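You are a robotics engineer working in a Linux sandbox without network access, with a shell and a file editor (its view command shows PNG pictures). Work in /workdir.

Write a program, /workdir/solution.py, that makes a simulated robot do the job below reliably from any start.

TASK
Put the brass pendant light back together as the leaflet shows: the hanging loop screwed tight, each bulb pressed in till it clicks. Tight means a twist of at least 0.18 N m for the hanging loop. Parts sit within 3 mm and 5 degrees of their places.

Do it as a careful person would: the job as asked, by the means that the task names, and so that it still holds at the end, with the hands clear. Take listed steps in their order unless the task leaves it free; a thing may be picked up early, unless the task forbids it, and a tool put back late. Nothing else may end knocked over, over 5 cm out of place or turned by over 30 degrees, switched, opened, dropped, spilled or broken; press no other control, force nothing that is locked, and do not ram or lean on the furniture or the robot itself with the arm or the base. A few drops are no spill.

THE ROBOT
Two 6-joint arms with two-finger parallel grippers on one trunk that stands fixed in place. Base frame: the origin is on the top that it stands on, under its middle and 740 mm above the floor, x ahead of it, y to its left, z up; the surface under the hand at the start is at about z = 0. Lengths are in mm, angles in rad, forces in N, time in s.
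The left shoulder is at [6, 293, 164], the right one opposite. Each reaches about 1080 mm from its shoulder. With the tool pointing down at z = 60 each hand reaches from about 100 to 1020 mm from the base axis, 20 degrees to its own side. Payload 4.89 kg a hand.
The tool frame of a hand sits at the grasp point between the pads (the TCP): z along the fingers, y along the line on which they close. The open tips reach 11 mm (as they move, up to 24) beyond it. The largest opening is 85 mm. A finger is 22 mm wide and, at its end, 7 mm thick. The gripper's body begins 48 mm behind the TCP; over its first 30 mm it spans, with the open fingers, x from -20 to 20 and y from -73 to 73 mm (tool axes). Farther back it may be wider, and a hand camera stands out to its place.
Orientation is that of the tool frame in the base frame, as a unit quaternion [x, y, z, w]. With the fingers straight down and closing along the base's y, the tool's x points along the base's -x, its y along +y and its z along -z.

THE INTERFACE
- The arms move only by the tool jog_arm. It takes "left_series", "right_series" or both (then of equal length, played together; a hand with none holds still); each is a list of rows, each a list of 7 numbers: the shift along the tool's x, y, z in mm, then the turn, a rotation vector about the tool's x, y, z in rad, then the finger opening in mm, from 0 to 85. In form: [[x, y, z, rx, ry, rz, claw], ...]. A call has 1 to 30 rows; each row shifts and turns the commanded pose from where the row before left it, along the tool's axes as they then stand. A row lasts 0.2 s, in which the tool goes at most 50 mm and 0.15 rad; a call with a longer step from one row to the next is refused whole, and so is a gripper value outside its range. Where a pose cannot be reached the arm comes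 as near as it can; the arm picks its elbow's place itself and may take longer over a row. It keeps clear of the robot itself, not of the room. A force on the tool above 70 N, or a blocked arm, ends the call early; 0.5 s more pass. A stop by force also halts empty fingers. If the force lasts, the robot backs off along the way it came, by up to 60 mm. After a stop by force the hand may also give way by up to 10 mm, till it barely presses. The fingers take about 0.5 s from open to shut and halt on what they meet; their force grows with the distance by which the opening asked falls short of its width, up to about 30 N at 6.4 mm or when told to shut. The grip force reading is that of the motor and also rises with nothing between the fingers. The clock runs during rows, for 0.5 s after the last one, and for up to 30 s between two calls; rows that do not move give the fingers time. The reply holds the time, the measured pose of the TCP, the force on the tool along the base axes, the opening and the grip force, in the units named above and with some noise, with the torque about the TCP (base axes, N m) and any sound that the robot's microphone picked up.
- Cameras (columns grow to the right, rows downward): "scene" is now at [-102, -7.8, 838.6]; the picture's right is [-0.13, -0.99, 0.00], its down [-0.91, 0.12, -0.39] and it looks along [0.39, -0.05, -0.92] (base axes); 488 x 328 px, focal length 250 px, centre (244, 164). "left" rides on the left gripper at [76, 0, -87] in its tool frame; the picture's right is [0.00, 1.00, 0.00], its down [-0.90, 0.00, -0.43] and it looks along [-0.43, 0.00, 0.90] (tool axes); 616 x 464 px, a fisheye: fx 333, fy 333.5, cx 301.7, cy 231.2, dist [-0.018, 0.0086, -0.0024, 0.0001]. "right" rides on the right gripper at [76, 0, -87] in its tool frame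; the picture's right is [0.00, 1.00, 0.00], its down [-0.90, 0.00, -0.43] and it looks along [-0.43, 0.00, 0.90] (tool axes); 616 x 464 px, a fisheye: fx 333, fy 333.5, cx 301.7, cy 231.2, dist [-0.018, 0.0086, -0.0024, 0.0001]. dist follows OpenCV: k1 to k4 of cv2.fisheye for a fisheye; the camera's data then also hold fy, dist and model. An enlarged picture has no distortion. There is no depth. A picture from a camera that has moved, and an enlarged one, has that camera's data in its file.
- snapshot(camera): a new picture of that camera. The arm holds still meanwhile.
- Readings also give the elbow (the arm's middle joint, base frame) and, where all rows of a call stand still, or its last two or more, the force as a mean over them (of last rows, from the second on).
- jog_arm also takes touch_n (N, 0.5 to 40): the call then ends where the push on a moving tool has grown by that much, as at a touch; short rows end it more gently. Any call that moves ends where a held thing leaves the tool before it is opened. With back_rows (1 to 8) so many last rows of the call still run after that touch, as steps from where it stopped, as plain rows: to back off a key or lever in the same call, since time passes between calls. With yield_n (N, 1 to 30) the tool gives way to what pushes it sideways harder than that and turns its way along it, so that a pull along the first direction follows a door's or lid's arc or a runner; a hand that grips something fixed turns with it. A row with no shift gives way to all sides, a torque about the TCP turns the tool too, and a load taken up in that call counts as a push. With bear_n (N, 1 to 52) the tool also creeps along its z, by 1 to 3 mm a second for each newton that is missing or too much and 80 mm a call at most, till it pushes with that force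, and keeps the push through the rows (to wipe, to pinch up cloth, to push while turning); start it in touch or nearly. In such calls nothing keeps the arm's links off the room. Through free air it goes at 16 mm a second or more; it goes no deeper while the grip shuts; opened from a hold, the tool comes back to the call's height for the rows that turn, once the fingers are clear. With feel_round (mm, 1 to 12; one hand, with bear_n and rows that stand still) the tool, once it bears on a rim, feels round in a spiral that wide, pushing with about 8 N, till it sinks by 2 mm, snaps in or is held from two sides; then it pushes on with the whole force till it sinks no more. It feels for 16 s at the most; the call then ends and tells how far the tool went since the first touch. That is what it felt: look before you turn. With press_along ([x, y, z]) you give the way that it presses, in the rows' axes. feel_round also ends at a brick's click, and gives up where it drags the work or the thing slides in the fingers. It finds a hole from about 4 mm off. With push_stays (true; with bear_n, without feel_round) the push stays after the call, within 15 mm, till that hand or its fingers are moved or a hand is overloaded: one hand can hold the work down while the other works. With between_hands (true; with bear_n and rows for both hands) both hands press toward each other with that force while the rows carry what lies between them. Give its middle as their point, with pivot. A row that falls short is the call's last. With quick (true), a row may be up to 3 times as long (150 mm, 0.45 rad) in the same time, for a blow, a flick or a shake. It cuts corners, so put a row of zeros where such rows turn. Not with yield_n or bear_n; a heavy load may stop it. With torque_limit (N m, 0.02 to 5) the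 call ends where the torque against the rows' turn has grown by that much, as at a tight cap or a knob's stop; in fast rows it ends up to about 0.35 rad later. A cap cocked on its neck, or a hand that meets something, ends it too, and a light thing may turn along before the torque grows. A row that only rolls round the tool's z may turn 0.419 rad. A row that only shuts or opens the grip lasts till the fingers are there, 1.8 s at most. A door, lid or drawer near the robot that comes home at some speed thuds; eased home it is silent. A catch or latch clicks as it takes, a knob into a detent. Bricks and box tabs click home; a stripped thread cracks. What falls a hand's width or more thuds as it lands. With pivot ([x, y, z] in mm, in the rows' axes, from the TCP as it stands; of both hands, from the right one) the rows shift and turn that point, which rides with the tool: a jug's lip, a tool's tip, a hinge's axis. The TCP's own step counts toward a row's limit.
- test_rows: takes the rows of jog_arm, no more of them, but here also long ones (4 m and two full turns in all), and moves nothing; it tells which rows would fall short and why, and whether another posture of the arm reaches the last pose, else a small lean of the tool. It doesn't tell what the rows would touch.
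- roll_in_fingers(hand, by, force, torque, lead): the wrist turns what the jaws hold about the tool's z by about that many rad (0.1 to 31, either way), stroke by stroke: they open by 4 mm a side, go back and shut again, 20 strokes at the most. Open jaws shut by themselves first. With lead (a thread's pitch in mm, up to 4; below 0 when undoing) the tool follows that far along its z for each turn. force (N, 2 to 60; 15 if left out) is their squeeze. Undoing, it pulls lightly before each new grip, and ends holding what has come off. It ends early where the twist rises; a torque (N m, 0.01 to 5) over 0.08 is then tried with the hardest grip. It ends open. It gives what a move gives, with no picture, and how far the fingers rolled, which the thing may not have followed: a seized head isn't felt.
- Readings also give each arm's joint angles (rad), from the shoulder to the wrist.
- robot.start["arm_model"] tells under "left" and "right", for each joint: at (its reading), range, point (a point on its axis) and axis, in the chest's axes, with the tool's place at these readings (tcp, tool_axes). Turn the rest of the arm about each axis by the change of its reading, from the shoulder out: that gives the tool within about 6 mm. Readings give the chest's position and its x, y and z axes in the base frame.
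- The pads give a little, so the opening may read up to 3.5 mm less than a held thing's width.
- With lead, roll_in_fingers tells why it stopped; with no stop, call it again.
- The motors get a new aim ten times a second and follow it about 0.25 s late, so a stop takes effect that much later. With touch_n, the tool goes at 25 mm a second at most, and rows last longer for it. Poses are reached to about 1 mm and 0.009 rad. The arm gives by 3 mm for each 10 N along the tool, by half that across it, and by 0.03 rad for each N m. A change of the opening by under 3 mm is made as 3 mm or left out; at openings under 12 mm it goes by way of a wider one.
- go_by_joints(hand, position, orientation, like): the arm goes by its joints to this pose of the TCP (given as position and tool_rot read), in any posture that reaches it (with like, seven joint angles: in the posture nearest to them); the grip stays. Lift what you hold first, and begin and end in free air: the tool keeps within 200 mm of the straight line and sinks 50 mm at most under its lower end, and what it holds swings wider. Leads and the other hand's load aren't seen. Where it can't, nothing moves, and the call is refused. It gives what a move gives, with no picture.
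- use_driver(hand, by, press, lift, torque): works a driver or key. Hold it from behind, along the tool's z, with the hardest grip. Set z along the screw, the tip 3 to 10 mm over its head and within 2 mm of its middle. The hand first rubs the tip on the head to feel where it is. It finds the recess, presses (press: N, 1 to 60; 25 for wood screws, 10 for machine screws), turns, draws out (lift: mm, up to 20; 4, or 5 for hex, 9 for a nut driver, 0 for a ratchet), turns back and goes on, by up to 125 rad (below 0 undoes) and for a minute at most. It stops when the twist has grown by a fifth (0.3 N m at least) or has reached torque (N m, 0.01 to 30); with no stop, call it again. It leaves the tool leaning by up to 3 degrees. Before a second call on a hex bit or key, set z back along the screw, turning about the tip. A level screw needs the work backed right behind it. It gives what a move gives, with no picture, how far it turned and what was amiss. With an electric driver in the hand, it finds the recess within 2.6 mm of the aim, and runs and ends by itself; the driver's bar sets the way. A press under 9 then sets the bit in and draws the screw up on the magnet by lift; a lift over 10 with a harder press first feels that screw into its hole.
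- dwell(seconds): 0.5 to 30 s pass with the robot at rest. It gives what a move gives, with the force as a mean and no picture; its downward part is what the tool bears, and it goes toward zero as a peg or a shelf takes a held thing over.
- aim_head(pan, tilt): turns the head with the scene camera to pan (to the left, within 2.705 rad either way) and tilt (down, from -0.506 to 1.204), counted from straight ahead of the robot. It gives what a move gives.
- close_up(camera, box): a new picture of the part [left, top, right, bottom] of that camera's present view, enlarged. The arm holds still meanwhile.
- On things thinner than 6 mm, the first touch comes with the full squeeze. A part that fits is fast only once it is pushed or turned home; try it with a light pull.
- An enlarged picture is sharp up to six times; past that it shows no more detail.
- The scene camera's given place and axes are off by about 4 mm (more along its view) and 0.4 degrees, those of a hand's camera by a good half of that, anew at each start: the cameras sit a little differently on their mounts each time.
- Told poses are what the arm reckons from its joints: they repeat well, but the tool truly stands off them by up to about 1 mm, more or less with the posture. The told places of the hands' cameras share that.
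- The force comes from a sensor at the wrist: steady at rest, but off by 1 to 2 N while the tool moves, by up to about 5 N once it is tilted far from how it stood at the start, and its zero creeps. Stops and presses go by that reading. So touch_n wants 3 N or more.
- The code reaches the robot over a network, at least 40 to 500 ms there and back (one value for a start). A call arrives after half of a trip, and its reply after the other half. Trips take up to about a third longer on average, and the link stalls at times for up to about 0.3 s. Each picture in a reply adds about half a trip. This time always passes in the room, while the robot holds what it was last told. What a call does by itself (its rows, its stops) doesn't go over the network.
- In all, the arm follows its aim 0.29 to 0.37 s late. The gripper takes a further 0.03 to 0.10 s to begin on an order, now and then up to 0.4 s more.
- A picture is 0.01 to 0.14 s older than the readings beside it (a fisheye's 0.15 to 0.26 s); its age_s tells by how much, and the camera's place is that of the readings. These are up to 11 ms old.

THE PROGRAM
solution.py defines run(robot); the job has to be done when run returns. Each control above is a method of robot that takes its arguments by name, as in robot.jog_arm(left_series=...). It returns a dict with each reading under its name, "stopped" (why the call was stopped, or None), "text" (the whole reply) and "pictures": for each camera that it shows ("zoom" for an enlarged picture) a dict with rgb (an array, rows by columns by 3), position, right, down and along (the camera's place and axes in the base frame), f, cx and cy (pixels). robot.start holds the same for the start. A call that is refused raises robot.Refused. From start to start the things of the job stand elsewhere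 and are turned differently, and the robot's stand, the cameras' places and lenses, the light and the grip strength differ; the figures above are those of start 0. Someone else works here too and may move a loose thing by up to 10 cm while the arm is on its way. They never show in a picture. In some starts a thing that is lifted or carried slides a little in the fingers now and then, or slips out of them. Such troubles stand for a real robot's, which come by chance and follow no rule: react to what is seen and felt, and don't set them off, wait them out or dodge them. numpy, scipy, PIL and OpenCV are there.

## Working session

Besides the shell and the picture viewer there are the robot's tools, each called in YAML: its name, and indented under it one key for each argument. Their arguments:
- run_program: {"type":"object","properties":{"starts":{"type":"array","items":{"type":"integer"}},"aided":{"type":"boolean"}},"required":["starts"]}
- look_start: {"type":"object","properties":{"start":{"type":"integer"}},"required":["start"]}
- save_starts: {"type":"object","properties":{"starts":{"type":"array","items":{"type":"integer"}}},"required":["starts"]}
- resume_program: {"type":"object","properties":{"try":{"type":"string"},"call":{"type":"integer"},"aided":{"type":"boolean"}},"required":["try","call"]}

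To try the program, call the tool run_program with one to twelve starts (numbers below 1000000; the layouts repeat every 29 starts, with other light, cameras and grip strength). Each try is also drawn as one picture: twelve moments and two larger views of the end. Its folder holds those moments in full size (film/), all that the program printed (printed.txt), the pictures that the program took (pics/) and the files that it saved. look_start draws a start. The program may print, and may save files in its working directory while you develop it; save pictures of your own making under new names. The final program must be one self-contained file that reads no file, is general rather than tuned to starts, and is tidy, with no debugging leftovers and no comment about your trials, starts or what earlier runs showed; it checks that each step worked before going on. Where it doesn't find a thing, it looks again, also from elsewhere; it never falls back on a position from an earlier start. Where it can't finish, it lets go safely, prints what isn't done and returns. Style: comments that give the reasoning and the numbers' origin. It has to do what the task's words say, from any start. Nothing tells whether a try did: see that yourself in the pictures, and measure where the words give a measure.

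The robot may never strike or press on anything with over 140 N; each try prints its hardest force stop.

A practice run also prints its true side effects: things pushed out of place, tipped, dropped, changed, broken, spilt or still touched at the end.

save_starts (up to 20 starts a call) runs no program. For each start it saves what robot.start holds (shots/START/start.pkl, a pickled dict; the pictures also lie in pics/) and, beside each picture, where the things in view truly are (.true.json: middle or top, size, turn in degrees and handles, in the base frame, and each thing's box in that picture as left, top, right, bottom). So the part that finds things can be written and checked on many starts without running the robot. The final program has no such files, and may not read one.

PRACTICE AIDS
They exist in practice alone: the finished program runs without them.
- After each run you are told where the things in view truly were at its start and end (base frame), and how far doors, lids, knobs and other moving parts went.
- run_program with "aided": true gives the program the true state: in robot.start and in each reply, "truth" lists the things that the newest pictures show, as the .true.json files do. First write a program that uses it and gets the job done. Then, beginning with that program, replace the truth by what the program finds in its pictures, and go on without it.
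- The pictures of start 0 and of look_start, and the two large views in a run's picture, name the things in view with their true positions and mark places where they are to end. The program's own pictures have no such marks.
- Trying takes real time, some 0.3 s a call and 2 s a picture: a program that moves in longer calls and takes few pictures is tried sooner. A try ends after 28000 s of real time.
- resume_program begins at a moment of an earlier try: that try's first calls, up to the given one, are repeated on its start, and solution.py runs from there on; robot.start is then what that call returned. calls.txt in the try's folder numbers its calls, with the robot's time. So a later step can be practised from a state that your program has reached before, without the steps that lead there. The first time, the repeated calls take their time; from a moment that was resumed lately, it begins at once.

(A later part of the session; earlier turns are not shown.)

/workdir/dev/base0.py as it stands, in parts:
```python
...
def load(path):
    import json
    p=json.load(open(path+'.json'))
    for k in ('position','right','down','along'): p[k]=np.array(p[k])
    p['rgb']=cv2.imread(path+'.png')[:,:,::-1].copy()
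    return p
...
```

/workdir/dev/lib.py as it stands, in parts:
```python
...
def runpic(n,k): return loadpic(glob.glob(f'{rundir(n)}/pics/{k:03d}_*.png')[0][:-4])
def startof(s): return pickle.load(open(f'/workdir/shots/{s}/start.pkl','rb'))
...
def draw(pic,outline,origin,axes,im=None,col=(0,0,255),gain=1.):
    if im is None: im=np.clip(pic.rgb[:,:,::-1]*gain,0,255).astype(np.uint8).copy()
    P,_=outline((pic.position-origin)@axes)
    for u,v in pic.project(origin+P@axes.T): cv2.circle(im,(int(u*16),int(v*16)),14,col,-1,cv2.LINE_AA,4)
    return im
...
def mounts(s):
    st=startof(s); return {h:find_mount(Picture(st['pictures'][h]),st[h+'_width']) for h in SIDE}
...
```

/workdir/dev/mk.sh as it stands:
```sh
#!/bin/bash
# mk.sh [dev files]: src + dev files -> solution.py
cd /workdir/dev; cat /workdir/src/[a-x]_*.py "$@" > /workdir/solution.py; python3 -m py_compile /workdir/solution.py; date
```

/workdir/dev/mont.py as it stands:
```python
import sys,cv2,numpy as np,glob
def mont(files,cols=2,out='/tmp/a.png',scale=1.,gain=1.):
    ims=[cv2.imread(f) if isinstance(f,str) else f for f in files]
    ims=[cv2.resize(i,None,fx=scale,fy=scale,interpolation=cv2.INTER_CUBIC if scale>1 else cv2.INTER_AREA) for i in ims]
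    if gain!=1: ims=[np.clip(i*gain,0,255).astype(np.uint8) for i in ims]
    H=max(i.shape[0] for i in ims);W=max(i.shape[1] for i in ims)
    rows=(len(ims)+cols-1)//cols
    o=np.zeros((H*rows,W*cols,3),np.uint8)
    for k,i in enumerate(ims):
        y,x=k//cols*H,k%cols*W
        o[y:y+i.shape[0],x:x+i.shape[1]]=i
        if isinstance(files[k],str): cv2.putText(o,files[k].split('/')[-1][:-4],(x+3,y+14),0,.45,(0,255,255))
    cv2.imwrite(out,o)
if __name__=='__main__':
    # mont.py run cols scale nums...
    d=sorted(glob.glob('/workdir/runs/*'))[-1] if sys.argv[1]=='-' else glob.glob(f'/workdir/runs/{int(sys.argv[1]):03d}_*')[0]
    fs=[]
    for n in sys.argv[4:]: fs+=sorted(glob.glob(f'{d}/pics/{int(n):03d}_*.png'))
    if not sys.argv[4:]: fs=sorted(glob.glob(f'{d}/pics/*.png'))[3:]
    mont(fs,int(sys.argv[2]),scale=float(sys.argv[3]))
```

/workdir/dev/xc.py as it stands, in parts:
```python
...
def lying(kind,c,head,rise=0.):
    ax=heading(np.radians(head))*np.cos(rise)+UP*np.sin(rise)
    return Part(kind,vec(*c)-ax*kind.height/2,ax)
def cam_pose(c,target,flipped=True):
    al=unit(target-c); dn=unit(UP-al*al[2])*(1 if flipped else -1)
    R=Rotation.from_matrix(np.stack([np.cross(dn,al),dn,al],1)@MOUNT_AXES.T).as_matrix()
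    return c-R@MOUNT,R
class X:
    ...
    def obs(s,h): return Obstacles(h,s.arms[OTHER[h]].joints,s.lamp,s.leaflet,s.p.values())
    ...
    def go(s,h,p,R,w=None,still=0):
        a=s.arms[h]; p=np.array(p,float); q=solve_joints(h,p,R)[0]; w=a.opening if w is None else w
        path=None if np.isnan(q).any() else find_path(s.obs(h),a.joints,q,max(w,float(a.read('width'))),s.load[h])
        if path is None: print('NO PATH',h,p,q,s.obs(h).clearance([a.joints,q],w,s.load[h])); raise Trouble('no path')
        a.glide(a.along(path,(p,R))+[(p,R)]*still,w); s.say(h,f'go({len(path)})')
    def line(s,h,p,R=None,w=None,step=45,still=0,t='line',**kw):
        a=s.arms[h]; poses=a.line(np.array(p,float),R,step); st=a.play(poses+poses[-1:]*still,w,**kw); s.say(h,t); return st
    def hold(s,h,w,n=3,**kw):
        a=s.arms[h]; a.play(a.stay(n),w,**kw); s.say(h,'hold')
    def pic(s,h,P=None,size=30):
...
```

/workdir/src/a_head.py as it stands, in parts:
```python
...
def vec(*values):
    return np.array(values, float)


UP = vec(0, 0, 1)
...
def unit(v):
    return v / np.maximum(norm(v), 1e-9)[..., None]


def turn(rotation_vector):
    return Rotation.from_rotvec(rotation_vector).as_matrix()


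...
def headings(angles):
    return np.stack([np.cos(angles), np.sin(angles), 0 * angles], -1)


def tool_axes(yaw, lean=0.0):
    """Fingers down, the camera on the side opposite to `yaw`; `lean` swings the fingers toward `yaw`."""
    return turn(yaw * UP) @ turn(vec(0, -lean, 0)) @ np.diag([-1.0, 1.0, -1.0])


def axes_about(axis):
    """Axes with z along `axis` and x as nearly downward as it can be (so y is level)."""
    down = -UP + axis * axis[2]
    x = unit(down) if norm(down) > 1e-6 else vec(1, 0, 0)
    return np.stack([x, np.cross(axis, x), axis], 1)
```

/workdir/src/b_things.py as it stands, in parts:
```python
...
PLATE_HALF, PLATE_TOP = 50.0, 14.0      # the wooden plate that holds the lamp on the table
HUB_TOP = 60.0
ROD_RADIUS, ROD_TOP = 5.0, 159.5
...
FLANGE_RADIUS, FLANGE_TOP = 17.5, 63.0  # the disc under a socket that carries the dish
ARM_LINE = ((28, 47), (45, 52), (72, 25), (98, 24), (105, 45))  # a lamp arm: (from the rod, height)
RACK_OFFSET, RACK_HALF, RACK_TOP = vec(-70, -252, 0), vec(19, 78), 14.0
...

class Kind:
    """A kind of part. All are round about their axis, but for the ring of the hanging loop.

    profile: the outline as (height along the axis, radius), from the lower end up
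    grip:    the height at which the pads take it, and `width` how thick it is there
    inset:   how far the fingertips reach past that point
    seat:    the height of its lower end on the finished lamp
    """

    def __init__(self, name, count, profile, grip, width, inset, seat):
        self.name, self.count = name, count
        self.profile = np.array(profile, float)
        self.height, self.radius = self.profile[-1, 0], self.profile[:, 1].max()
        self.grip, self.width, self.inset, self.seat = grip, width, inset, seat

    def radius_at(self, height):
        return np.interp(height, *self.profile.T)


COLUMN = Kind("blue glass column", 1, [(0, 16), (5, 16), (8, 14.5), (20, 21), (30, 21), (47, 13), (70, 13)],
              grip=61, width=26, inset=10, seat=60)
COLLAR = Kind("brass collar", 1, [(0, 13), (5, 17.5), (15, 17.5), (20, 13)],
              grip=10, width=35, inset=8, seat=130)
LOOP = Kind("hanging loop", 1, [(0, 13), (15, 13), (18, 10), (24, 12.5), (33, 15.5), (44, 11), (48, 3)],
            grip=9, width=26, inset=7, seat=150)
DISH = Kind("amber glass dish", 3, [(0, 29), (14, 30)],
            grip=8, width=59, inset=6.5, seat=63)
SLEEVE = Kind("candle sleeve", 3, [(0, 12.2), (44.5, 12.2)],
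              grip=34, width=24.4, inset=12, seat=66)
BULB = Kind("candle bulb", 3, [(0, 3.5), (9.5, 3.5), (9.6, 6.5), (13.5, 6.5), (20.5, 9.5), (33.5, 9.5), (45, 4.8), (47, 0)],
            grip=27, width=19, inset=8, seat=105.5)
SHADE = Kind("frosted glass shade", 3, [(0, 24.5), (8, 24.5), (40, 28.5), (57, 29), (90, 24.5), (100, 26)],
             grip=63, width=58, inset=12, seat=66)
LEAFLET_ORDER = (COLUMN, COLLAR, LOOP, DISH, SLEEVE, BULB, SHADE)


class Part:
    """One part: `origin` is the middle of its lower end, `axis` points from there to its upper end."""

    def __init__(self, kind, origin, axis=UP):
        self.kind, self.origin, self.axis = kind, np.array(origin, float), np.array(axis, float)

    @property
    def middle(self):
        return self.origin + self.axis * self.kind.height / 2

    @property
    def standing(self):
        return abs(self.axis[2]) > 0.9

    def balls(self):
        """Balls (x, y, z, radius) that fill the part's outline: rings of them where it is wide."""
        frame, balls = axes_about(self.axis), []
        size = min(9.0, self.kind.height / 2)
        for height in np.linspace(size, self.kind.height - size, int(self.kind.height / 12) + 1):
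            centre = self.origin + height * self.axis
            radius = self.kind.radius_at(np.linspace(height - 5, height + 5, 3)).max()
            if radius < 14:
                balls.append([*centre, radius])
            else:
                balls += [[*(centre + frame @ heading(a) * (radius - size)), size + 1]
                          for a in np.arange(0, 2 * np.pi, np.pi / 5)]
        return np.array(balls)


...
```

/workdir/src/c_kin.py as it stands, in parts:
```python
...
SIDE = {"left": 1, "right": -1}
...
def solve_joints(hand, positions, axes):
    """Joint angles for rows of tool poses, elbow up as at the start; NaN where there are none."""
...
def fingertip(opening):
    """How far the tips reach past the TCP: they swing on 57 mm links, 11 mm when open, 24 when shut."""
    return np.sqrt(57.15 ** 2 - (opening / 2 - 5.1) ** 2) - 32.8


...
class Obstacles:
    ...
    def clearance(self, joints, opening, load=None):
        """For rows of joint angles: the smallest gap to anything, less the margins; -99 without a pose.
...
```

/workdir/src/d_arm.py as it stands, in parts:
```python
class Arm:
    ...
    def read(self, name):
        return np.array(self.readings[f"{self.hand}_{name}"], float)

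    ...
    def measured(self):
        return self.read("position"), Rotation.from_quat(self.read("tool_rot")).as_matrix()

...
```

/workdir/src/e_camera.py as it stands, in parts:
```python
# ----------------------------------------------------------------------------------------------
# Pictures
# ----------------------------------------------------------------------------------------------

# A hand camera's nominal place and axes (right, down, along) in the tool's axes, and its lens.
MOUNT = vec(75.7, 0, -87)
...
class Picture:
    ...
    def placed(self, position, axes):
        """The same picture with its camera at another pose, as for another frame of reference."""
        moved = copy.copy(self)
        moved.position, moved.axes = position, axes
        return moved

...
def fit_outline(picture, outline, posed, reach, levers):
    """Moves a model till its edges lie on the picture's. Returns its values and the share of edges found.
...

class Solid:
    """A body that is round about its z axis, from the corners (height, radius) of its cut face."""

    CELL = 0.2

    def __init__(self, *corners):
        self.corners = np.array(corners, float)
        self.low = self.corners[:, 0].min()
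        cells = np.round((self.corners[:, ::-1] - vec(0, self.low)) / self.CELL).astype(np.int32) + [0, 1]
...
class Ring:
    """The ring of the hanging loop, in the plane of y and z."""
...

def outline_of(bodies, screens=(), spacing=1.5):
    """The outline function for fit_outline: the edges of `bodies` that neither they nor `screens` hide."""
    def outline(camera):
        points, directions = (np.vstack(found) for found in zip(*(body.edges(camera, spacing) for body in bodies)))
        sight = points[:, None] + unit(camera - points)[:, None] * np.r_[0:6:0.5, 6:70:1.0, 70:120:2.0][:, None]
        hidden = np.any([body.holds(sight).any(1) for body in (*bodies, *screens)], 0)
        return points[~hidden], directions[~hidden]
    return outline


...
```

View /tmp/a.png

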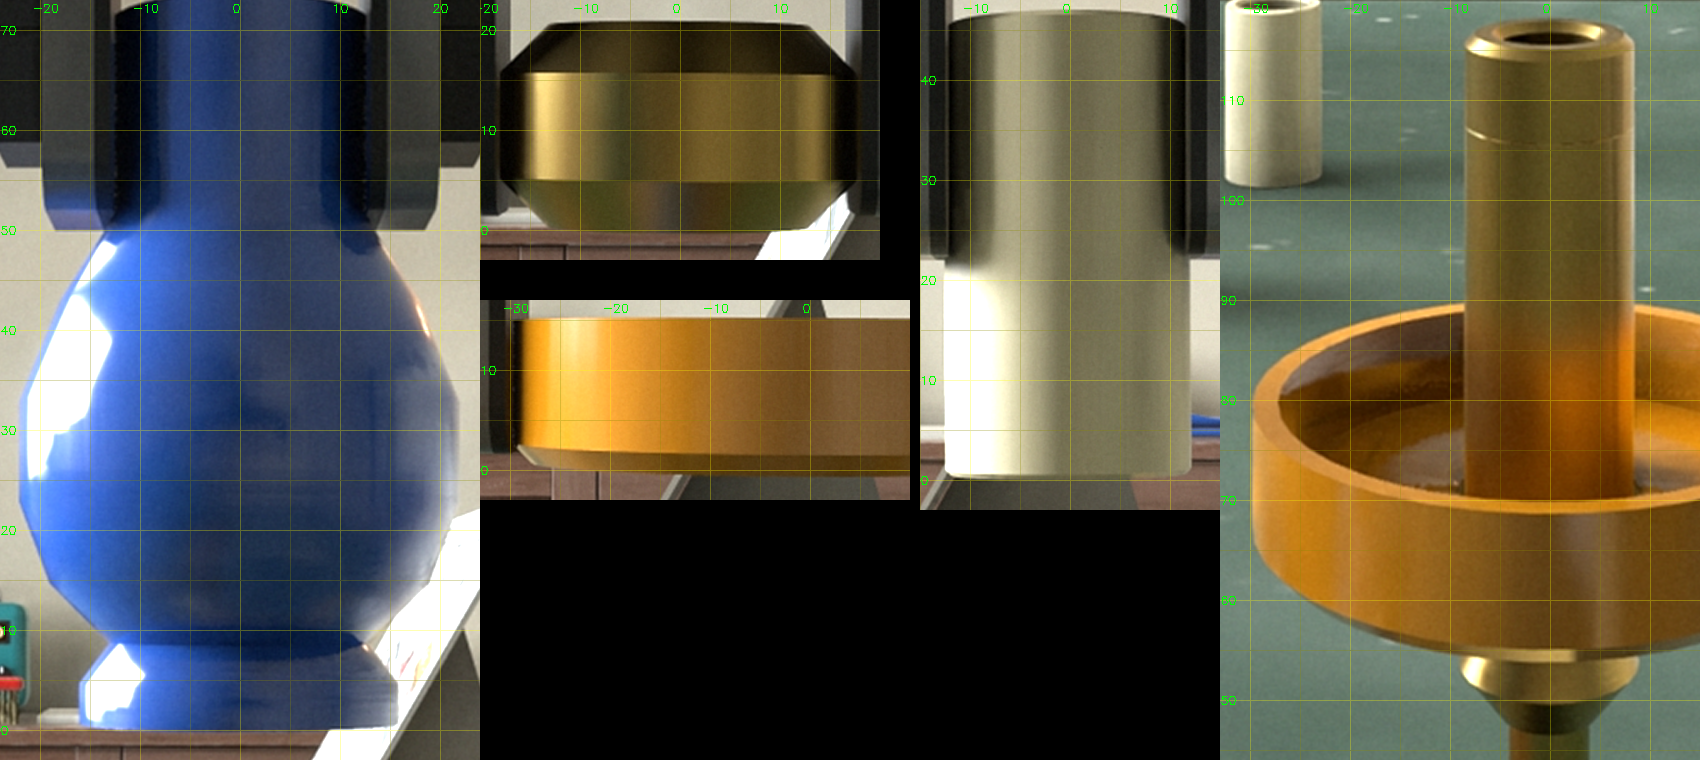

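```bash
cd /workdir/src; python3 - <<'E'
s=open('e_camera.py').read()
i=s.index('class Solid:'); j=s.index('def outline_of')
shapes=s[i:j]
open('e_camera.py','w').write(s[:i]+s[j:])
open('b_shapes.py','w').write('''# ----------------------------------------------------------------------------------------------
# Shapes
# ----------------------------------------------------------------------------------------------

'''+shapes)
E
git init -q /workdir/src 2>/dev/null; mv e_camera.py f_camera.py; mv d_arm.py e_arm.py; mv c_kin.py d_kin.py; mv b_things.py c_things.py
python3 - <<'E'
s=open('/workdir/src/c_things.py').read()
i=s.index('HUB_TOP = '); j=s.index('ARM_LINE =')
s=s[:i]+'''HUB_TOP = 62.0
ROD_RADIUS, ROD_TOP = 5.0, 160.0
ARM_REACH = 105.0                       # from the rod to each of the three sockets
SOCKET_RADIUS, SOCKET_TOP = 8.4, 116.0
FLANGE_RADIUS, FLANGE_TOP = 17.5, 66.0  # the disc under a socket that carries the dish
'''+s[j:]
i=s.index('class Kind:'); j=s.index('class Part:')
s=s[:i]+'''class Kind:
    """A kind of part. All are round about their axis, but for the ring of the hanging loop.

    wall, bore: the outside from the lower end up and the inside from there down, as (height, radius)
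    grip:       the height at which the pads take it
    inset:      how far the fingertips reach past that point
    seat:       the height of its lower end on the finished lamp
    """

    def __init__(self, name, count, wall, bore, grip, inset, seat, ring=None):
        self.name, self.count = name, count
        self.bodies = [Solid(*wall, *bore)] + ([ring] if ring else [])
        self.profile = np.array(wall, float)
        if ring:
            angles = np.linspace(-0.9, np.pi / 2, 7)
            self.profile = np.vstack([wall, (ring.radius + ring.tube) * headings(angles)[:, 1::-1] + (ring.middle[2], 0)])
        self.height, self.radius = self.profile[-1, 0], self.profile[:, 1].max()
        self.grip, self.width, self.inset, self.seat = grip, 2 * self.radius_at(grip), inset, seat

    def radius_at(self, height):
        return np.interp(height, *self.profile.T)


COLUMN = Kind("blue glass column", 1,
              [(0, 16), (5, 16), (9, 12.7), (15, 19), (23, 22), (33, 22), (43, 18.5), (52, 12.5), (70, 12.5)],
              [(70, 6.7), (68.8, 5.5), (1.2, 5.5), (0, 6.7)], grip=62, inset=8, seat=62)
COLLAR = Kind("brass collar", 1, [(0, 12.6), (5.3, 17.8), (14.7, 17.8), (20, 12.6)],
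              [(20, 6.7), (18.8, 5.5), (1.2, 5.5), (0, 6.7)], grip=10, inset=7, seat=132)
LOOP = Kind("hanging loop", 1, [(0, 12), (1, 13), (14, 13), (18, 9.5)], [(18, 0), (12, 0), (12, 5), (0, 5)],
            grip=9, inset=6, seat=152, ring=Ring(32, 12.5, 3))
DISH = Kind("amber glass dish", 3, [(0, 27.3), (2, 29.3), (14, 29.3)], [(14, 26.7), (4.5, 26.7), (4.5, 9), (0, 9)],
            grip=8, inset=6, seat=66)
SLEEVE = Kind("candle sleeve", 3, [(0, 12.2), (44.5, 12.2)], [(44.5, 8.9), (0, 8.9)], grip=34, inset=10, seat=70.5)
BULB = Kind("candle bulb", 3,
            [(0, 3.5), (9.5, 3.5), (9.51, 6.5), (13.5, 6.5), (20.5, 9.5), (33.5, 9.5), (45, 4.8), (47, 0.5)],
            [(47, 0), (0, 0)], grip=27, inset=8, seat=106.5)
SHADE = Kind("frosted glass shade", 3, [(0, 24.5), (8, 24.5), (40, 28.5), (57, 29), (90, 24.5), (100, 26)],
             [(100, 24), (90, 22.5), (57, 27), (40, 26.5), (8, 22.5), (0, 22.5)], grip=63, inset=14, seat=70.5)
LEAFLET_ORDER = (COLUMN, COLLAR, LOOP, DISH, SLEEVE, BULB, SHADE)


'''+s[j:]
open('/workdir/src/c_things.py','w').write(s)
E
cat > h_plan.py <<'E'
# ----------------------------------------------------------------------------------------------
# Grasps
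# ----------------------------------------------------------------------------------------------

PAD_HALF = 11.0


def lean_of(held):
    """The lean of the tool at which a part, given in the tool's axes, stands upright."""
    return np.arctan2(-held.axis[0], -held.axis[2])


def grasp_pose(part, spin, lean):
    """The tool's pose to take a part, and the part in the tool's axes.

    lean: the tool's lean once the part is upright; spin: its yaw about the part's axis
    """
    kind = part.kind
    axes = axes_about(part.axis) @ tool_axes(spin, lean)
    point = part.origin + kind.grip * part.axis
    # The grip point lies `aside` from the pad's lower long edge and `inset` from its end;
    # nearer to that corner where the corner would else come within 1 mm of the table.
    sine, cosine, room = abs(axes[2, 0]), -axes[2, 2], point[2] - 1
    aside, inset = PAD_HALF, kind.inset
    if aside * sine + inset * cosine > room:
        aside = np.clip(room / max(2 * sine, 1e-6), 5, PAD_HALF)
        inset = (room - aside * sine) / cosine
    position = point - axes @ vec(np.sign(axes[2, 0]) * (aside - PAD_HALF), 0, fingertip(kind.width) - inset)
    return position, axes, Part(kind, (part.origin - position) @ axes, part.axis @ axes)


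def upright_pose(held, foot, yaw):
    """The tool's pose that holds a part upright with the middle of its lower end at `foot`."""
    axes = tool_axes(yaw, lean_of(held))
    axes = turn(np.cross(axes @ held.axis, UP)) @ axes
    return foot - axes @ held.origin, axes


E
cd ../dev; cat >> xc.py <<'E'
    def vline(s,h,p,R,w,load=None,up=80):
        q=solve_joints(h,p+np.outer(np.linspace(0,up,9),UP),R); return s.obs(h).clearance(q,w,load).min()
    def fitted(s):
        s.p['column0']=Part(COLUMN,s.lamp.centre+62*UP); s.p['collar0']=Part(COLLAR,s.lamp.centre+132*UP)
        s.p['dish0']=Part(DISH,s.lamp.peg(0)+66*UP); s.p['sleeve0']=Part(SLEEVE,s.lamp.peg(0)+71*UP)
E
cat > /tmp/t.py <<'E'
import sys; sys.path.insert(0,'/workdir/dev')
from lib import *
exec(open('/workdir/dev/xc.py').read())
class Rb: start=startof(11)
x=X(Rb); x.fitted()
x.r['left_joint angles']=[-0.55,-0.26,0,1.66,1.4,1.57,-0.55]
for name,peg in (('loop',None),('bulb2',0),('bulb0',0),('bulb1',0)):
    part=x.p.pop(name); k=part.kind
    for deg in (-90,-75,-60,-45,-30,30,45,60,75,90):
        p,R,held=grasp_pose(part,0 if deg>0 else np.pi,np.radians(deg))
        c=x.vline('right',p,R,k.width+14)
        print(name,deg,held.origin,'pick %.1f'%c,np.array([x.vline('right',*upright_pose(held,x.lamp.peg(peg)+(k.seat+3*(k is LOOP))*UP,y),k.width+12,up=50) for y in np.radians(np.arange(0,360,30))]).round())
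    x.p[name]=part
E
python3 /tmp/t.py; tail -5 ../runs/010_start11/calls.txt
```

```text
loop -90 [-9.   0.  17.8] pick -99.0 [-13.   3.   3.  -3. -27. -99. -99. -99. -99.   3.   3.   3.]
loop -75 [-8.69 -0.   20.13] pick -99.0 [  3.   3.   3.   3. -26. -99.  -0. -99. -71.   3.   3.   3.]
loop -60 [-7.79 -0.   22.3 ] pick -99.0 [  3.   3.   3.   3. -20.   3.   3. -99. -99.   3.   3.   3.]
loop -45 [-6.36 -0.   24.17] pick -99.0 [  4.   4.   4.   4.  -1.   4.   4. -99.   4.   4.   4.   4.]
loop -30 [-4.5 -0.  25.6] pick -99.0 [  5.   5.   5.   5.   5.   5.   5. -99.   5.   5.   5.   5.]
loop 30 [ 4.5  0.  25.6] pick -99.0 [  5.   5.   5.   5.   5.   5.   5. -99.   5.   5.   5.   5.]
loop 45 [ 6.36  0.   24.17] pick -99.0 [  4.  -1.   4.   4.   4.   4.   4. -99.   4.   4.   4.   4.]
loop 60 [ 7.79  0.   22.3 ] pick -99.0 [  3. -99. -99.   3.   3.   3.   3. -99.   3.   3.   3.   3.]
loop 75 [ 8.69  0.   20.13] pick -99.0 [ -0. -99. -71.  -5.  -8.   3. -99. -99. -99.   3.  -3. -99.]
loop 90 [ 9.  -0.  17.8] pick -99.0 [-99. -99. -99. -99. -99. -99. -99. -99. -99. -99. -99. -99.]
bulb2 -90 [-27.    -0.    16.18] pick 15.2 [  9. -86. -11. -17. -39. -99. -99. -99. -99.   3. -16.   9.]
bulb2 -75 [-26.08  -0.    25.32] pick -99.0 [  9. -39.   9.  -6. -43. -99. -24. -99. -99.   9.   9.   9.]
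bulb2 -60 [-20.88  -0.    32.77] pick -99.0 [  8.   8.   8.   8. -23.   0. -19. -99. -99.   8.   8.   8.]
bulb2 -45 [-14.1   -0.    37.26] pick -99.0 [8. 8. 8. 8. 8. 8. 2. 8. 8. 8. 8. 8.]
bulb2 -30 [-7.5  -0.   39.22] pick -99.0 [8. 8. 8. 8. 8. 8. 8. 8. 8. 8. 8. 8.]
bulb2 30 [ 7.5   0.   39.22] pick -99.0 [  8.   8.   8.   8.   8.   8.   8. -99.   8.   8.   8.   8.]
bulb2 45 [14.1   0.   37.26] pick -99.0 [ -2.   8.   8.   8.   8.   8.   8. -99.   8.   8.   8.   8.]
bulb2 60 [20.88  0.   32.77] pick -99.0 [ -3. -99. -99.   8.   8.   8. -99. -99.   8.   8.   8.   0.]
bulb2 75 [26.08 -0.   25.32] pick -99.0 [-24. -99. -99.   9.   9.   9. -99. -99. -99.   9.  -7. -99.]
bulb2 90 [27.    0.   16.18] pick 15.2 [-99. -52. -99. -99. -99. -99. -99. -99. -99. -99. -99. -99.]
bulb0 -90 [-27.    -0.    16.18] pick 12.5 [  9. -86. -11. -17. -39. -99. -99. -99. -99.   3. -16.   9.]
bulb0 -75 [-26.08  -0.    25.32] pick -8.1 [  9. -39.   9.  -6. -43. -99. -24. -99. -99.   9.   9.   9.]
bulb0 -60 [-20.88  -0.    32.77] pick -17.3 [  8.   8.   8.   8. -23.   0. -19. -99. -99.   8.   8.   8.]
bulb0 -45 [-14.1   -0.    37.26] pick -16.9 [8. 8. 8. 8. 8. 8. 2. 8. 8. 8. 8. 8.]
bulb0 -30 [-7.5  -0.   39.22] pick -99.0 [8. 8. 8. 8. 8. 8. 8. 8. 8. 8. 8. 8.]
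bulb0 30 [ 7.5   0.   39.22] pick -99.0 [  8.   8.   8.   8.   8.   8.   8. -99.   8.   8.   8.   8.]
bulb0 45 [14.1   0.   37.26] pick -16.9 [ -2.   8.   8.   8.   8.   8.   8. -99.   8.   8.   8.   8.]
bulb0 60 [20.88  0.   32.77] pick -17.3 [ -3. -99. -99.   8.   8.   8. -99. -99.   8.   8.   8.   0.]
bulb0 75 [26.08  0.   25.32] pick -8.1 [-24. -99. -99.   9.   9.   9. -99. -99. -99.   9.  -7. -99.]
bulb0 90 [27.    0.   16.18] pick 2.1 [-99. -52. -99. -99. -99. -99. -99. -99. -99. -99. -99. -99.]
bulb1 -90 [-27.     0.    16.18] pick -20.1 [  9. -86. -11. -17. -39. -99. -99. -99. -99.   3. -16.   9.]
bulb1 -75 [-26.08   0.    25.32] pick -99.0 [  9. -39.   9.  -6. -43. -99. -24. -99. -99.   9.   9.   9.]
bulb1 -60 [-20.88   0.    32.77] pick -99.0 [  8.   8.   8.   8. -23.   0. -19. -99. -99.   8.   8.   8.]
bulb1 -45 [-14.1   -0.    37.26] pick -99.0 [8. 8. 8. 8. 8. 8. 2. 8. 8. 8. 8. 8.]
bulb1 -30 [-7.5   0.   39.22] pick -99.0 [8. 8. 8. 8. 8. 8. 8. 8. 8. 8. 8. 8.]
bulb1 30 [ 7.5  -0.   39.22] pick -99.0 [  8.   8.   8.   8.   8.   8.   8. -99.   8.   8.   8.   8.]
bulb1 45 [14.1   0.   37.26] pick -99.0 [ -2.   8.   8.   8.   8.   8.   8. -99.   8.   8.   8.   8.]
bulb1 60 [20.88 -0.   32.77] pick -99.0 [ -3. -99. -99.   8.   8.   8. -99. -99.   8.   8.   8.   0.]
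bulb1 75 [26.08 -0.   25.32] pick -99.0 [-24. -99. -99.   9.   9.   9. -99. -99. -99.   9.  -7. -99.]
bulb1 90 [27.   -0.   16.18] pick -20.1 [-99. -52. -99. -99. -99. -99. -99. -99. -99. -99. -99. -99.]
86 112.5 s jog_arm
87 113.6 s jog_arm
88 115.3 s jog_arm
89 116.6 s jog_arm
90 116.7 s close_up
```

```bash
cd /workdir/dev; cat > /tmp/t.py <<'E'
import sys; sys.path.insert(0,'/workdir/dev')
from lib import *
exec(open('/workdir/dev/xc.py').read())
class Rb: start=startof(11)
x=X(Rb); x.fitted()
park=[-0.55,-0.26,0,1.66,1.4,1.57,-0.55]
x.r['left_joint angles']=park; x.r['right_joint angles']=park
for name,peg in (('loop',None),('bulb2',0),('bulb0',0),('bulb1',0)):
    part=x.p.pop(name); k=part.kind
    for h in SIDE:
      print(name,h,[(deg,round(x.vline(h,*grasp_pose(part,0 if deg>0 else np.pi,np.radians(deg))[:2],k.width+14))) for deg in (-120,-107,-90,-75,-60,-45,45,60,75,90,107,120)])
    x.p[name]=part
for name in ('loop','bulb2'):
  part=x.p.pop(name); k=part.kind
  for c in ((520,-130),(470,-60),(590,-180),(560,-520),(370,-500),(420,-20),(250,-20),(600,-400)):
    for h in SIDE:
        out=[]
        for hd in range(0,360,30):
            pp=lying(k,(*c,part.middle[2]),hd,np.arcsin(part.axis[2]))
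            out.append(round(max(x.vline(h,*grasp_pose(pp,0 if deg>0 else np.pi,np.radians(deg))[:2],k.width+14) for deg in ((-60,60) if k is LOOP else (45,)))))
        if max(out)>5: print(name,c,h,out)
  x.p[name]=part
E
python3 /tmp/t.py
```

```text
loop left [(-120, -9), (-107, -24), (-90, -38), (-75, -40), (-60, -34), (-45, -34), (45, -23), (60, -34), (75, -40), (90, -38), (107, -24), (120, -9)]
loop right [(-120, 19), (-107, 19), (-90, -99), (-75, -99), (-60, -99), (-45, -99), (45, -99), (60, -99), (75, -99), (90, -99), (107, 19), (120, -7)]
bulb2 left [(-120, -99), (-107, 19), (-90, 15), (-75, 14), (-60, -53), (-45, -106), (45, -106), (60, -53), (75, 14), (90, 15), (107, 2), (120, -99)]
bulb2 right [(-120, 12), (-107, 27), (-90, 15), (-75, -99), (-60, -99), (-45, -99), (45, -99), (60, -99), (75, -99), (90, 15), (107, 2), (120, -99)]
bulb0 left [(-120, -11), (-107, -6), (-90, 12), (-75, -8), (-60, -99), (-45, -99), (45, -99), (60, -99), (75, -8), (90, 2), (107, -9), (120, -7)]
bulb0 right [(-120, -11), (-107, -6), (-90, 12), (-75, -8), (-60, -17), (-45, -17), (45, -17), (60, -17), (75, -8), (90, 2), (107, -9), (120, -7)]
bulb1 left [(-120, -35), (-107, -20), (-90, -58), (-75, -85), (-60, -97), (-45, -113), (45, -113), (60, -97), (75, -45), (90, -20), (107, -16), (120, -35)]
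bulb1 right [(-120, -35), (-107, -11), (-90, -20), (-75, -99), (-60, -99), (-45, -99), (45, -99), (60, -99), (75, -99), (90, -20), (107, -16), (120, -35)]
loop (520, -130) right [19, -57, -37, -1, -2, -52, -50, -32, -16, -10, 12, 43]
loop (590, -180) left [-99, -73, -75, -32, 2, 12, -20, -7, -34, -99, -99, -99]
loop (590, -180) right [58, -7, -75, -32, 4, -19, -33, -40, -34, -10, 11, 41]
loop (560, -520) right [58, 57, 31, 10, -25, -24, 10, 32, 52, 51, 54, 58]
loop (370, -500) right [-1, -34, -21, 4, -99, -99, -99, -99, 58, 58, 45, 16]
loop (420, -20) left [-19, 1, 30, 42, 30, 26, 1, -27, -19, -40, -12, 7]
loop (420, -20) right [-19, 1, 30, 42, 36, -19, -32, -43, -41, -40, -12, 7]
loop (600, -400) right [58, 49, 20, -1, -32, -18, -26, -18, 14, 38, 58, 58]
bulb2 (520, -130) right [20, -60, -39, -6, 1, -44, -47, -23, -4, -16, 8, 40]
bulb2 (470, -60) left [-34, -40, -14, 4, 12, -99, -14, -30, -37, -14, 5, -21]
bulb2 (470, -60) right [-34, -40, -14, 4, 12, -26, -24, -99, -37, -14, 5, -8]
bulb2 (590, -180) left [-99, -68, -80, -40, -5, 19, -19, -7, -31, -99, -99, -99]
bulb2 (590, -180) right [58, -10, -80, -40, -5, -28, -23, -30, -31, -10, 12, 48]
bulb2 (560, -520) right [58, 35, 0, 4, -27, -99, 4, 35, 52, 51, 53, 58]
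bulb2 (370, -500) right [-8, -31, -21, 2, -99, -99, -99, -99, 58, 58, 51, 18]
bulb2 (420, -20) left [-21, 0, 27, 45, 42, -99, -2, -28, -20, -44, -14, 5]
bulb2 (420, -20) right [-21, 0, 27, 34, 0, -11, -27, -99, -39, -44, -14, 5]
bulb2 (600, -400) right [58, 54, 16, -2, -31, -19, -28, -21, 9, 42, 58, 58]
```

```bash
cd /workdir/src; cat > g_fit.py <<'E'
# ----------------------------------------------------------------------------------------------
# Close measurements in enlarged pictures
# ----------------------------------------------------------------------------------------------

class Fingers:
    """The fingers as a screen in front of a part; `origin` and `axes` are the part's, in the tool's axes."""

    def __init__(self, opening, origin, axes):
        self.half, self.tip, self.origin, self.axes = opening / 2, fingertip(opening), origin, axes

    def holds(self, points):
        x, y, z = np.moveaxis(self.origin + points @ self.axes.T, -1, 0)
        return (abs(x) < 11.5) & (abs(abs(y) - self.half - 7) < 7.3) & (z < self.tip + 0.5)


def fit_held(picture, held, opening, reach=1.0):
    """Measures a part between the pads, in a picture that is placed in the tool's axes.

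    The pads leave it free to slide along x and z and to swing about y. Returns it and the share of edges found.
    """
    kind, pivot = held.kind, held.origin + held.kind.grip * held.axis
    level = unit(np.cross(vec(0, 1, 0), held.axis))
    frame = np.stack([level, np.cross(held.axis, level), held.axis], 1)

    def posed(values):
        axes = turn(vec(0, values[2], 0)) @ frame
        return pivot + vec(values[0], 0, values[1]) - kind.grip * axes[:, 2], axes

    outline = outline_of(kind.bodies, [Fingers(opening, held.origin, frame)])
    lever = max(kind.radius, kind.height / 3)
    values, share = fit_outline(picture, outline, posed, reach * vec(4, 4, 0.15), (1, 1, lever))
    origin, axes = posed(values)
    return Part(kind, origin, axes[:, 2]), share


E
cd ../dev; cat >> lib.py <<'E'
def frame_of(held):
    level = unit(np.cross(vec(0, 1, 0), held.axis)); return np.stack([level, np.cross(held.axis, level), held.axis], 1)
def drawheld(p,f,w,gain=1.3):
    F=frame_of(f); return draw(p,outline_of(f.kind.bodies,[Fingers(w,f.origin,F)]),f.origin,F,gain=gain)
E
cat > /tmp/t.py <<'E'
import sys; sys.path.insert(0,'/workdir/dev')
from lib import *
M=mounts(11); ims=[]
for run,k,h,kind,o,ax,w in ((10,9,'left',COLUMN,(.1,0,74.7),-UP,25.1),(10,14,'left',COLUMN,(.1,0,74.7),-UP,25.1),(10,38,'left',COLLAR,(-.5,0,24.9),-UP,36),(10,43,'left',COLLAR,(-.5,0,24.9),-UP,36),(10,66,'left',DISH,(-.1,0,21),-UP,58.7),(10,71,'left',DISH,(-.1,0,21),-UP,58.7),
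    (10,90,'left',SLEEVE,(-.4,0,46),-UP,24.4),(10,95,'left',SLEEVE,(-.4,0,46),-UP,24.4),(7,14,'right',BULB,(-23.5,0,15.9),vec(1,0,0),18.8),(7,64,'right',SHADE,(0,0,69),-UP,57.8),(7,84,'right',SLEEVE,(0,0,56.5),-UP,24.4),(7,145,'left',COLLAR,(0,0,25.6),-UP,35.6)):
    p=runpic(run,k).placed(*M[h]); t=time.time()
    f,s=fit_held(p,Part(kind,o,ax),w); print(kind.name,f.origin-o,round(lean_of(f),3),round(s,2),round(time.time()-t,2))
    if k not in (14,43,71,95) or run==7: ims.append(drawheld(p,f,w))
mont(ims,4,scale=.8)
E
python3 /tmp/t.py
```

```text
blue glass column [ 0.61  0.   -1.96] -0.014 0.53 0.18
blue glass column [-0.34  0.    1.12] -0.014 0.5 0.16
brass collar [ 0.03  0.   -1.5 ] -0.014 0.49 0.16
brass collar [ 0.14  0.   -1.54] -0.007 0.52 0.14
amber glass dish [ 0.66  0.   -0.73] -0.001 0.57 0.27
amber glass dish [ 0.76  0.   -0.78] 0.003 0.58 0.16
candle sleeve [-1.2   0.    0.54] -0.017 0.48 0.11
candle sleeve [-1.14  0.    0.75] -0.014 0.52 0.09
candle bulb [-1.83  0.    0.91] -1.579 0.43 0.11
frosted glass shade [-0.27  0.    0.78] 0.002 0.37 0.22
candle sleeve [-0.71  0.    0.29] -0.02 0.54 0.11
brass collar [ 0.47  0.   -1.79] -0.012 0.48 0.14
```

View /tmp/a.png

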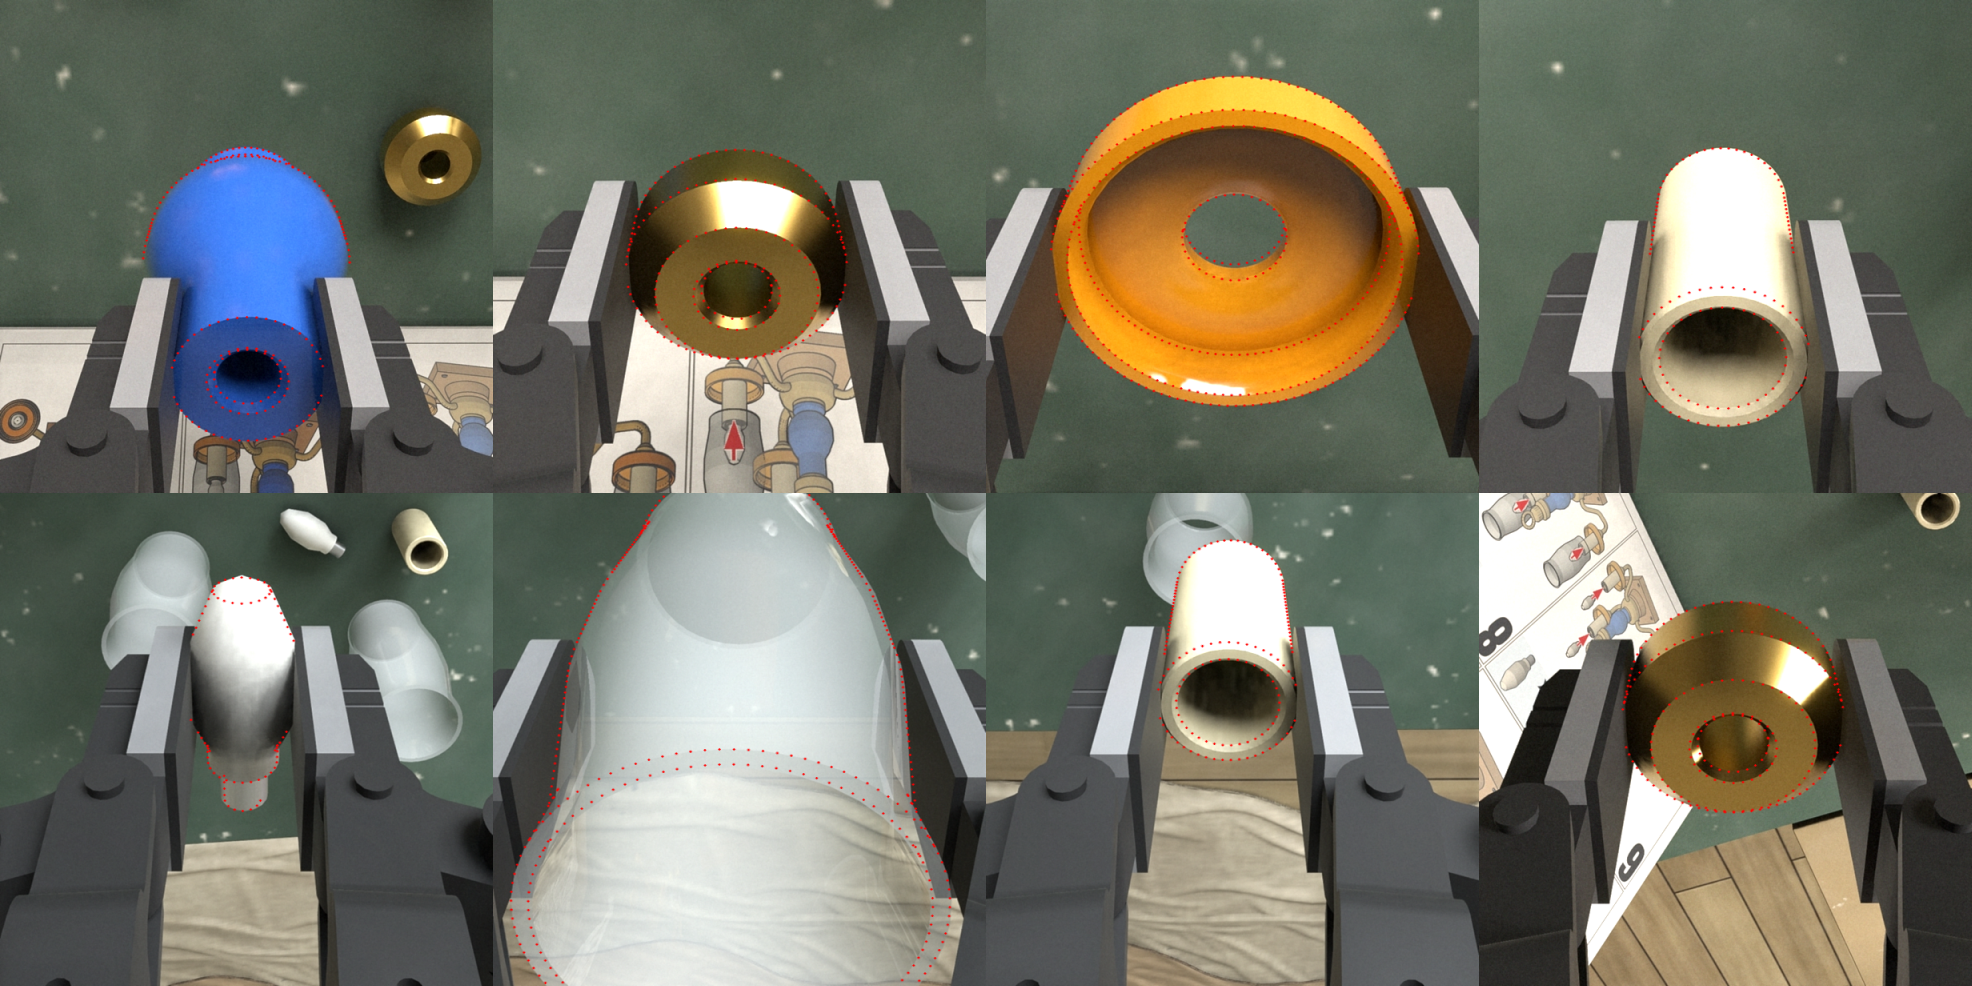

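```bash
cd /workdir/dev; cat >> xc.py <<'E'
    def park(s,h): s.go(h,(450,500*SIDE[h],400),tool_axes(0))
    def pick(s,h,name,deg,look=True,gap=14,spin=None):
        part=s.p[name]; k=part.kind
        p,R,held=grasp_pose(part,(0 if deg>0 else np.pi) if spin is None else spin,np.radians(deg))
        s.go(h,p+110*UP,R,85,still=2)
        if look: s.pic(h,part.middle,k.height*.7)
        del s.p[name]
        s.line(h,p+25*UP,w=k.width+gap,still=1); s.line(h,p,step=5,touch_n=6); s.hold(h,0)
        s.load[h]=held.balls(); s.line(h,p+70*UP,still=1)
        return s.inhand(h,held)
    def inhand(s,h,held):
        p,R=s.arms[h].measured; pic=s.pic(h,p+R@held.middle,max(held.kind.height*.62,held.kind.radius*1.3))
        f,sh=fit_held(pic.placed(*s.M[h]),held,float(s.arms[h].read('width')))
        print('   held',held.origin,round(lean_of(held),3),'->',f.origin,round(lean_of(f),3),round(sh,2)); return held,f
    def lay(s,h,name,held,new,deg):
        p,R,_=grasp_pose(new,0 if deg>0 else np.pi,np.radians(deg))
        s.go(h,p+70*UP,R); s.line(h,p+5*UP); s.line(h,p-2*UP,step=3,touch_n=4); s.hold(h,held.kind.width+14); s.load[h]=None; s.line(h,p+80*UP); s.p[name]=new
E
cat > x2.py <<'E'
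def run(robot):
    x=X(robot); x.fitted(); h='right'; o='left'; C=x.lamp.centre
    x.park(o)
    held,f=x.pick(h,'loop',-107)
    x.lay(h,'loop',held,lying(LOOP,(560,-520,9.3),300,-.3),-107)
    held,f=x.pick(h,'loop',-60)
    T=C+160*UP
    best=max(np.radians(np.arange(0,360,15)),key=lambda y: min(x.vline(h,*upright_pose(held,T-4*UP,y),40),2.5)-abs(y-1.57)*.01)
    print('yaw',best)
    p,R=upright_pose(held,T+30*UP,best); x.go(h,p,R,still=2); held,f=x.inhand(h,held); x.pic(h,T,30)
    x.go(o,*cam_pose(T+vec(60,210,40),T+25*UP),still=2); x.pic(o,T+40*UP,45)
    held=f
    p,R=upright_pose(held,T+3*UP,best); x.line(h,p,R,still=2); x.pic(o,T+20*UP,35)
    x.line(h,p-14*UP,step=2,touch_n=6,t='down'); x.hold(h,0,2); a=x.arms[h]
    print('bottom',a.measured[0]+a.measured[1]@held.origin); x.pic(o,T+20*UP,35)
    x.hold(h,44); x.load[h]=None; x.pic(o,T+20*UP,35); x.line(h,a.position-60*R[:,2]); x.pic(o,T+20*UP,35)
E
./mk.sh xc.py x2.py
```

```text
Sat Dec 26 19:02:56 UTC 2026
```

resume_program:
  try: "010_start11"
  call: 89
  aided: true

```text
start 11: the program crashed; ended at 162 s after 24 calls; force stops 0; side effects: ch loop is still touched; picture: runs/011_start11/film.png
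truly, at the start (base frame, mm): amber glass dish middle [304.0, 42.0, 7.0], turned -57.0 degrees; candle sleeve middle [454.0, -273.0, 22.0], turned 76.0 degrees; frosted glass shade middle [529.0, -290.0, 50.0], turned 14.0 degrees; amber glass dish middle [167.0, 53.0, 7.0], turned -117.0 degrees; candle sleeve middle [338.0, 248.0, 22.0], turned -133.0 degrees; frosted glass shade middle [336.0, -256.0, 50.0], turned -21.0 degrees; amber glass dish middle [182.0, 233.0, 7.0], turned 157.0 degrees; candle sleeve middle [288.0, 149.0, 22.0], turned -129.0 degrees; frosted glass shade middle [468.0, -426.0, 50.0], turned 144.0 degrees; blue glass column middle [404.0, 74.0, 35.0], turned 150.0 degrees; brass collar middle [420.0, 144.0, 10.0], turned -44.0 degrees; candle bulb middle [449.0, -335.0, 10.0], turned 51.0 degrees; candle bulb middle [221.0, -184.0, 10.0], turned 49.0 degrees; candle bulb middle [351.0, -365.0, 10.0], turned -5.0 degrees; hanging loop middle [150.0, -179.0, 9.0], turned -78.0 degrees; leaflet middle [599.0, 170.0, 133.0], turned -90.0 degrees
truly, at the end (base frame, mm): amber glass dish middle [405.0, -131.0, 73.0], turned -148.0 degrees; candle sleeve middle [454.0, -273.0, 22.0], turned 76.0 degrees; frosted glass shade middle [529.0, -290.0, 50.0], turned 14.0 degrees; amber glass dish middle [167.0, 53.0, 7.0], turned -117.0 degrees; candle sleeve middle [338.0, 248.0, 22.0], turned -133.0 degrees; frosted glass shade middle [336.0, -256.0, 50.0], turned -21.0 degrees; amber glass dish middle [182.0, 233.0, 7.0], turned 157.0 degrees; candle sleeve middle [405.0, -130.0, 93.0], turned 139.0 degrees; frosted glass shade middle [468.0, -426.0, 50.0], turned 144.0 degrees; blue glass column middle [300.0, -131.0, 97.0], turned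 60.0 degrees; brass collar middle [300.0, -131.0, 142.0], turned -135.0 degrees; candle bulb middle [449.0, -335.0, 10.0], turned 51.0 degrees; candle bulb middle [221.0, -184.0, 10.0], turned 49.0 degrees; candle bulb middle [351.0, -365.0, 10.0], turned -5.0 degrees; hanging loop middle [301.0, -131.0, 215.0], turned -7.0 degrees; leaflet middle [599.0, 170.0, 133.0], turned -90.0 degrees
nged by as much as was asked; the commanded pose now lies on the row's line, as far along as the tool got ["stopped in row 3 (right hand): the force on the tool changed by as much as was asked; the commanded pose now lies on the row's line, as far along as the tool got"]
t=141.6 right hold pos [ 552.5 -507.5   31.1] err [ 0.   0.  -0.1] [0. 0. 0.] F [-0.4 -0.5 -0.2] M [ 0.07 -0.06  0.01] w 39.6 g 0.1 stop None []
t=142.7 right line pos [ 553.3 -507.7  111.6] err [0.32 0.15 0.14] [ 1.    1.73 -0.  ] F [-0.4 -0.6 -0.3] M [ 0.07 -0.06  0.  ] w 39.6 g 0.1 stop None []
t=145.3 right go(2) pos [ 560.1 -519.6  135.5] err [ 0.31 -0.25 -0.13] [ 3.26 -2.64  1.37] F [ 0.3 -1.4  0.2] M [ 0.07  0.01 -0.04] w 85.1 g 0.0 stop None []
t=146.8 right line pos [ 560.  -519.3   50.4] err [ 0.52 -0.19 -0.36] [ 3.78 -0.36  0.05] F [ 0.1 -1.3  0.2] M [ 0.06 -0.01 -0.03] w 40.3 g 0.0 stop None []
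t=148.5 right line pos [ 559.7 -519.2   25.5] err [ 0.22 -0.09 -0.26] [ 2.86 -1.94  0.45] F [ 0.3 -1.3  0.4] M [ 0.04  0.   -0.03] w 40.3 g 0.0 stop None []
t=150.0 right hold pos [ 559.7 -519.2   25.7] err [ 0.22 -0.09 -0.06] [ 2.86 -1.94  0.45] F [ 0.  -1.5  1.3] M [ 0.05 -0.01 -0.04] w 25.7 g 26.9 stop None []
t=151.3 right line pos [ 559.9 -519.2   95.7] err [ 0.42 -0.09 -0.06] [ 2.86 -1.94  0.45] F [ 0.7 -1.3 -0.7] M [0.07 0.07 0.  ] w 25.7 g 26.5 stop None []
   held [-7.79  0.   22.3 ] -1.047 -> [-9.23  0.   24.23] -1.07 0.33
yaw 1.5707963267948966
t=157.1 right go(3) pos [ 300.3 -115.   208.9] err [0.5  0.34 0.5 ] [-1.64 -5.63  0.44] F [-2.4  0.7 -2.2] M [-0.2  -0.16  0.36] w 25.7 g 27.1 stop None []
   held [-7.79  0.   22.3 ] -1.047 -> [-9.9   0.   25.79] -0.97 0.31
Traceback (most recent call last):
  File "solution.py", line 953, in run
    x.go(o,*cam_pose(T+vec(60,210,40),T+25*UP),still=2); x.pic(o,T+40*UP,45)
    ~~~~^^^^^^^^^^^^^^^^^^^^^^^^^^^^^^^^^^^^^^^^^^^^^^^
  File "solution.py", line 901, in go
    a.glide(a.along(path,(p,R))+[(p,R)]*still,w); s.say(h,f'go({len(path)})')
    ~~~~~~~^^^^^^^^^^^^^^^^^^^^^^^^^^^^^^^^^^^^^
  File "solution.py", line 602, in glide
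    stopped = self.play(poses, opening)
  File "solution.py", line 591, in play
    raise Trouble(f"the {self.hand} hand cannot reach a pose")
<run_path>.Trouble: the left hand cannot reach a pose
```

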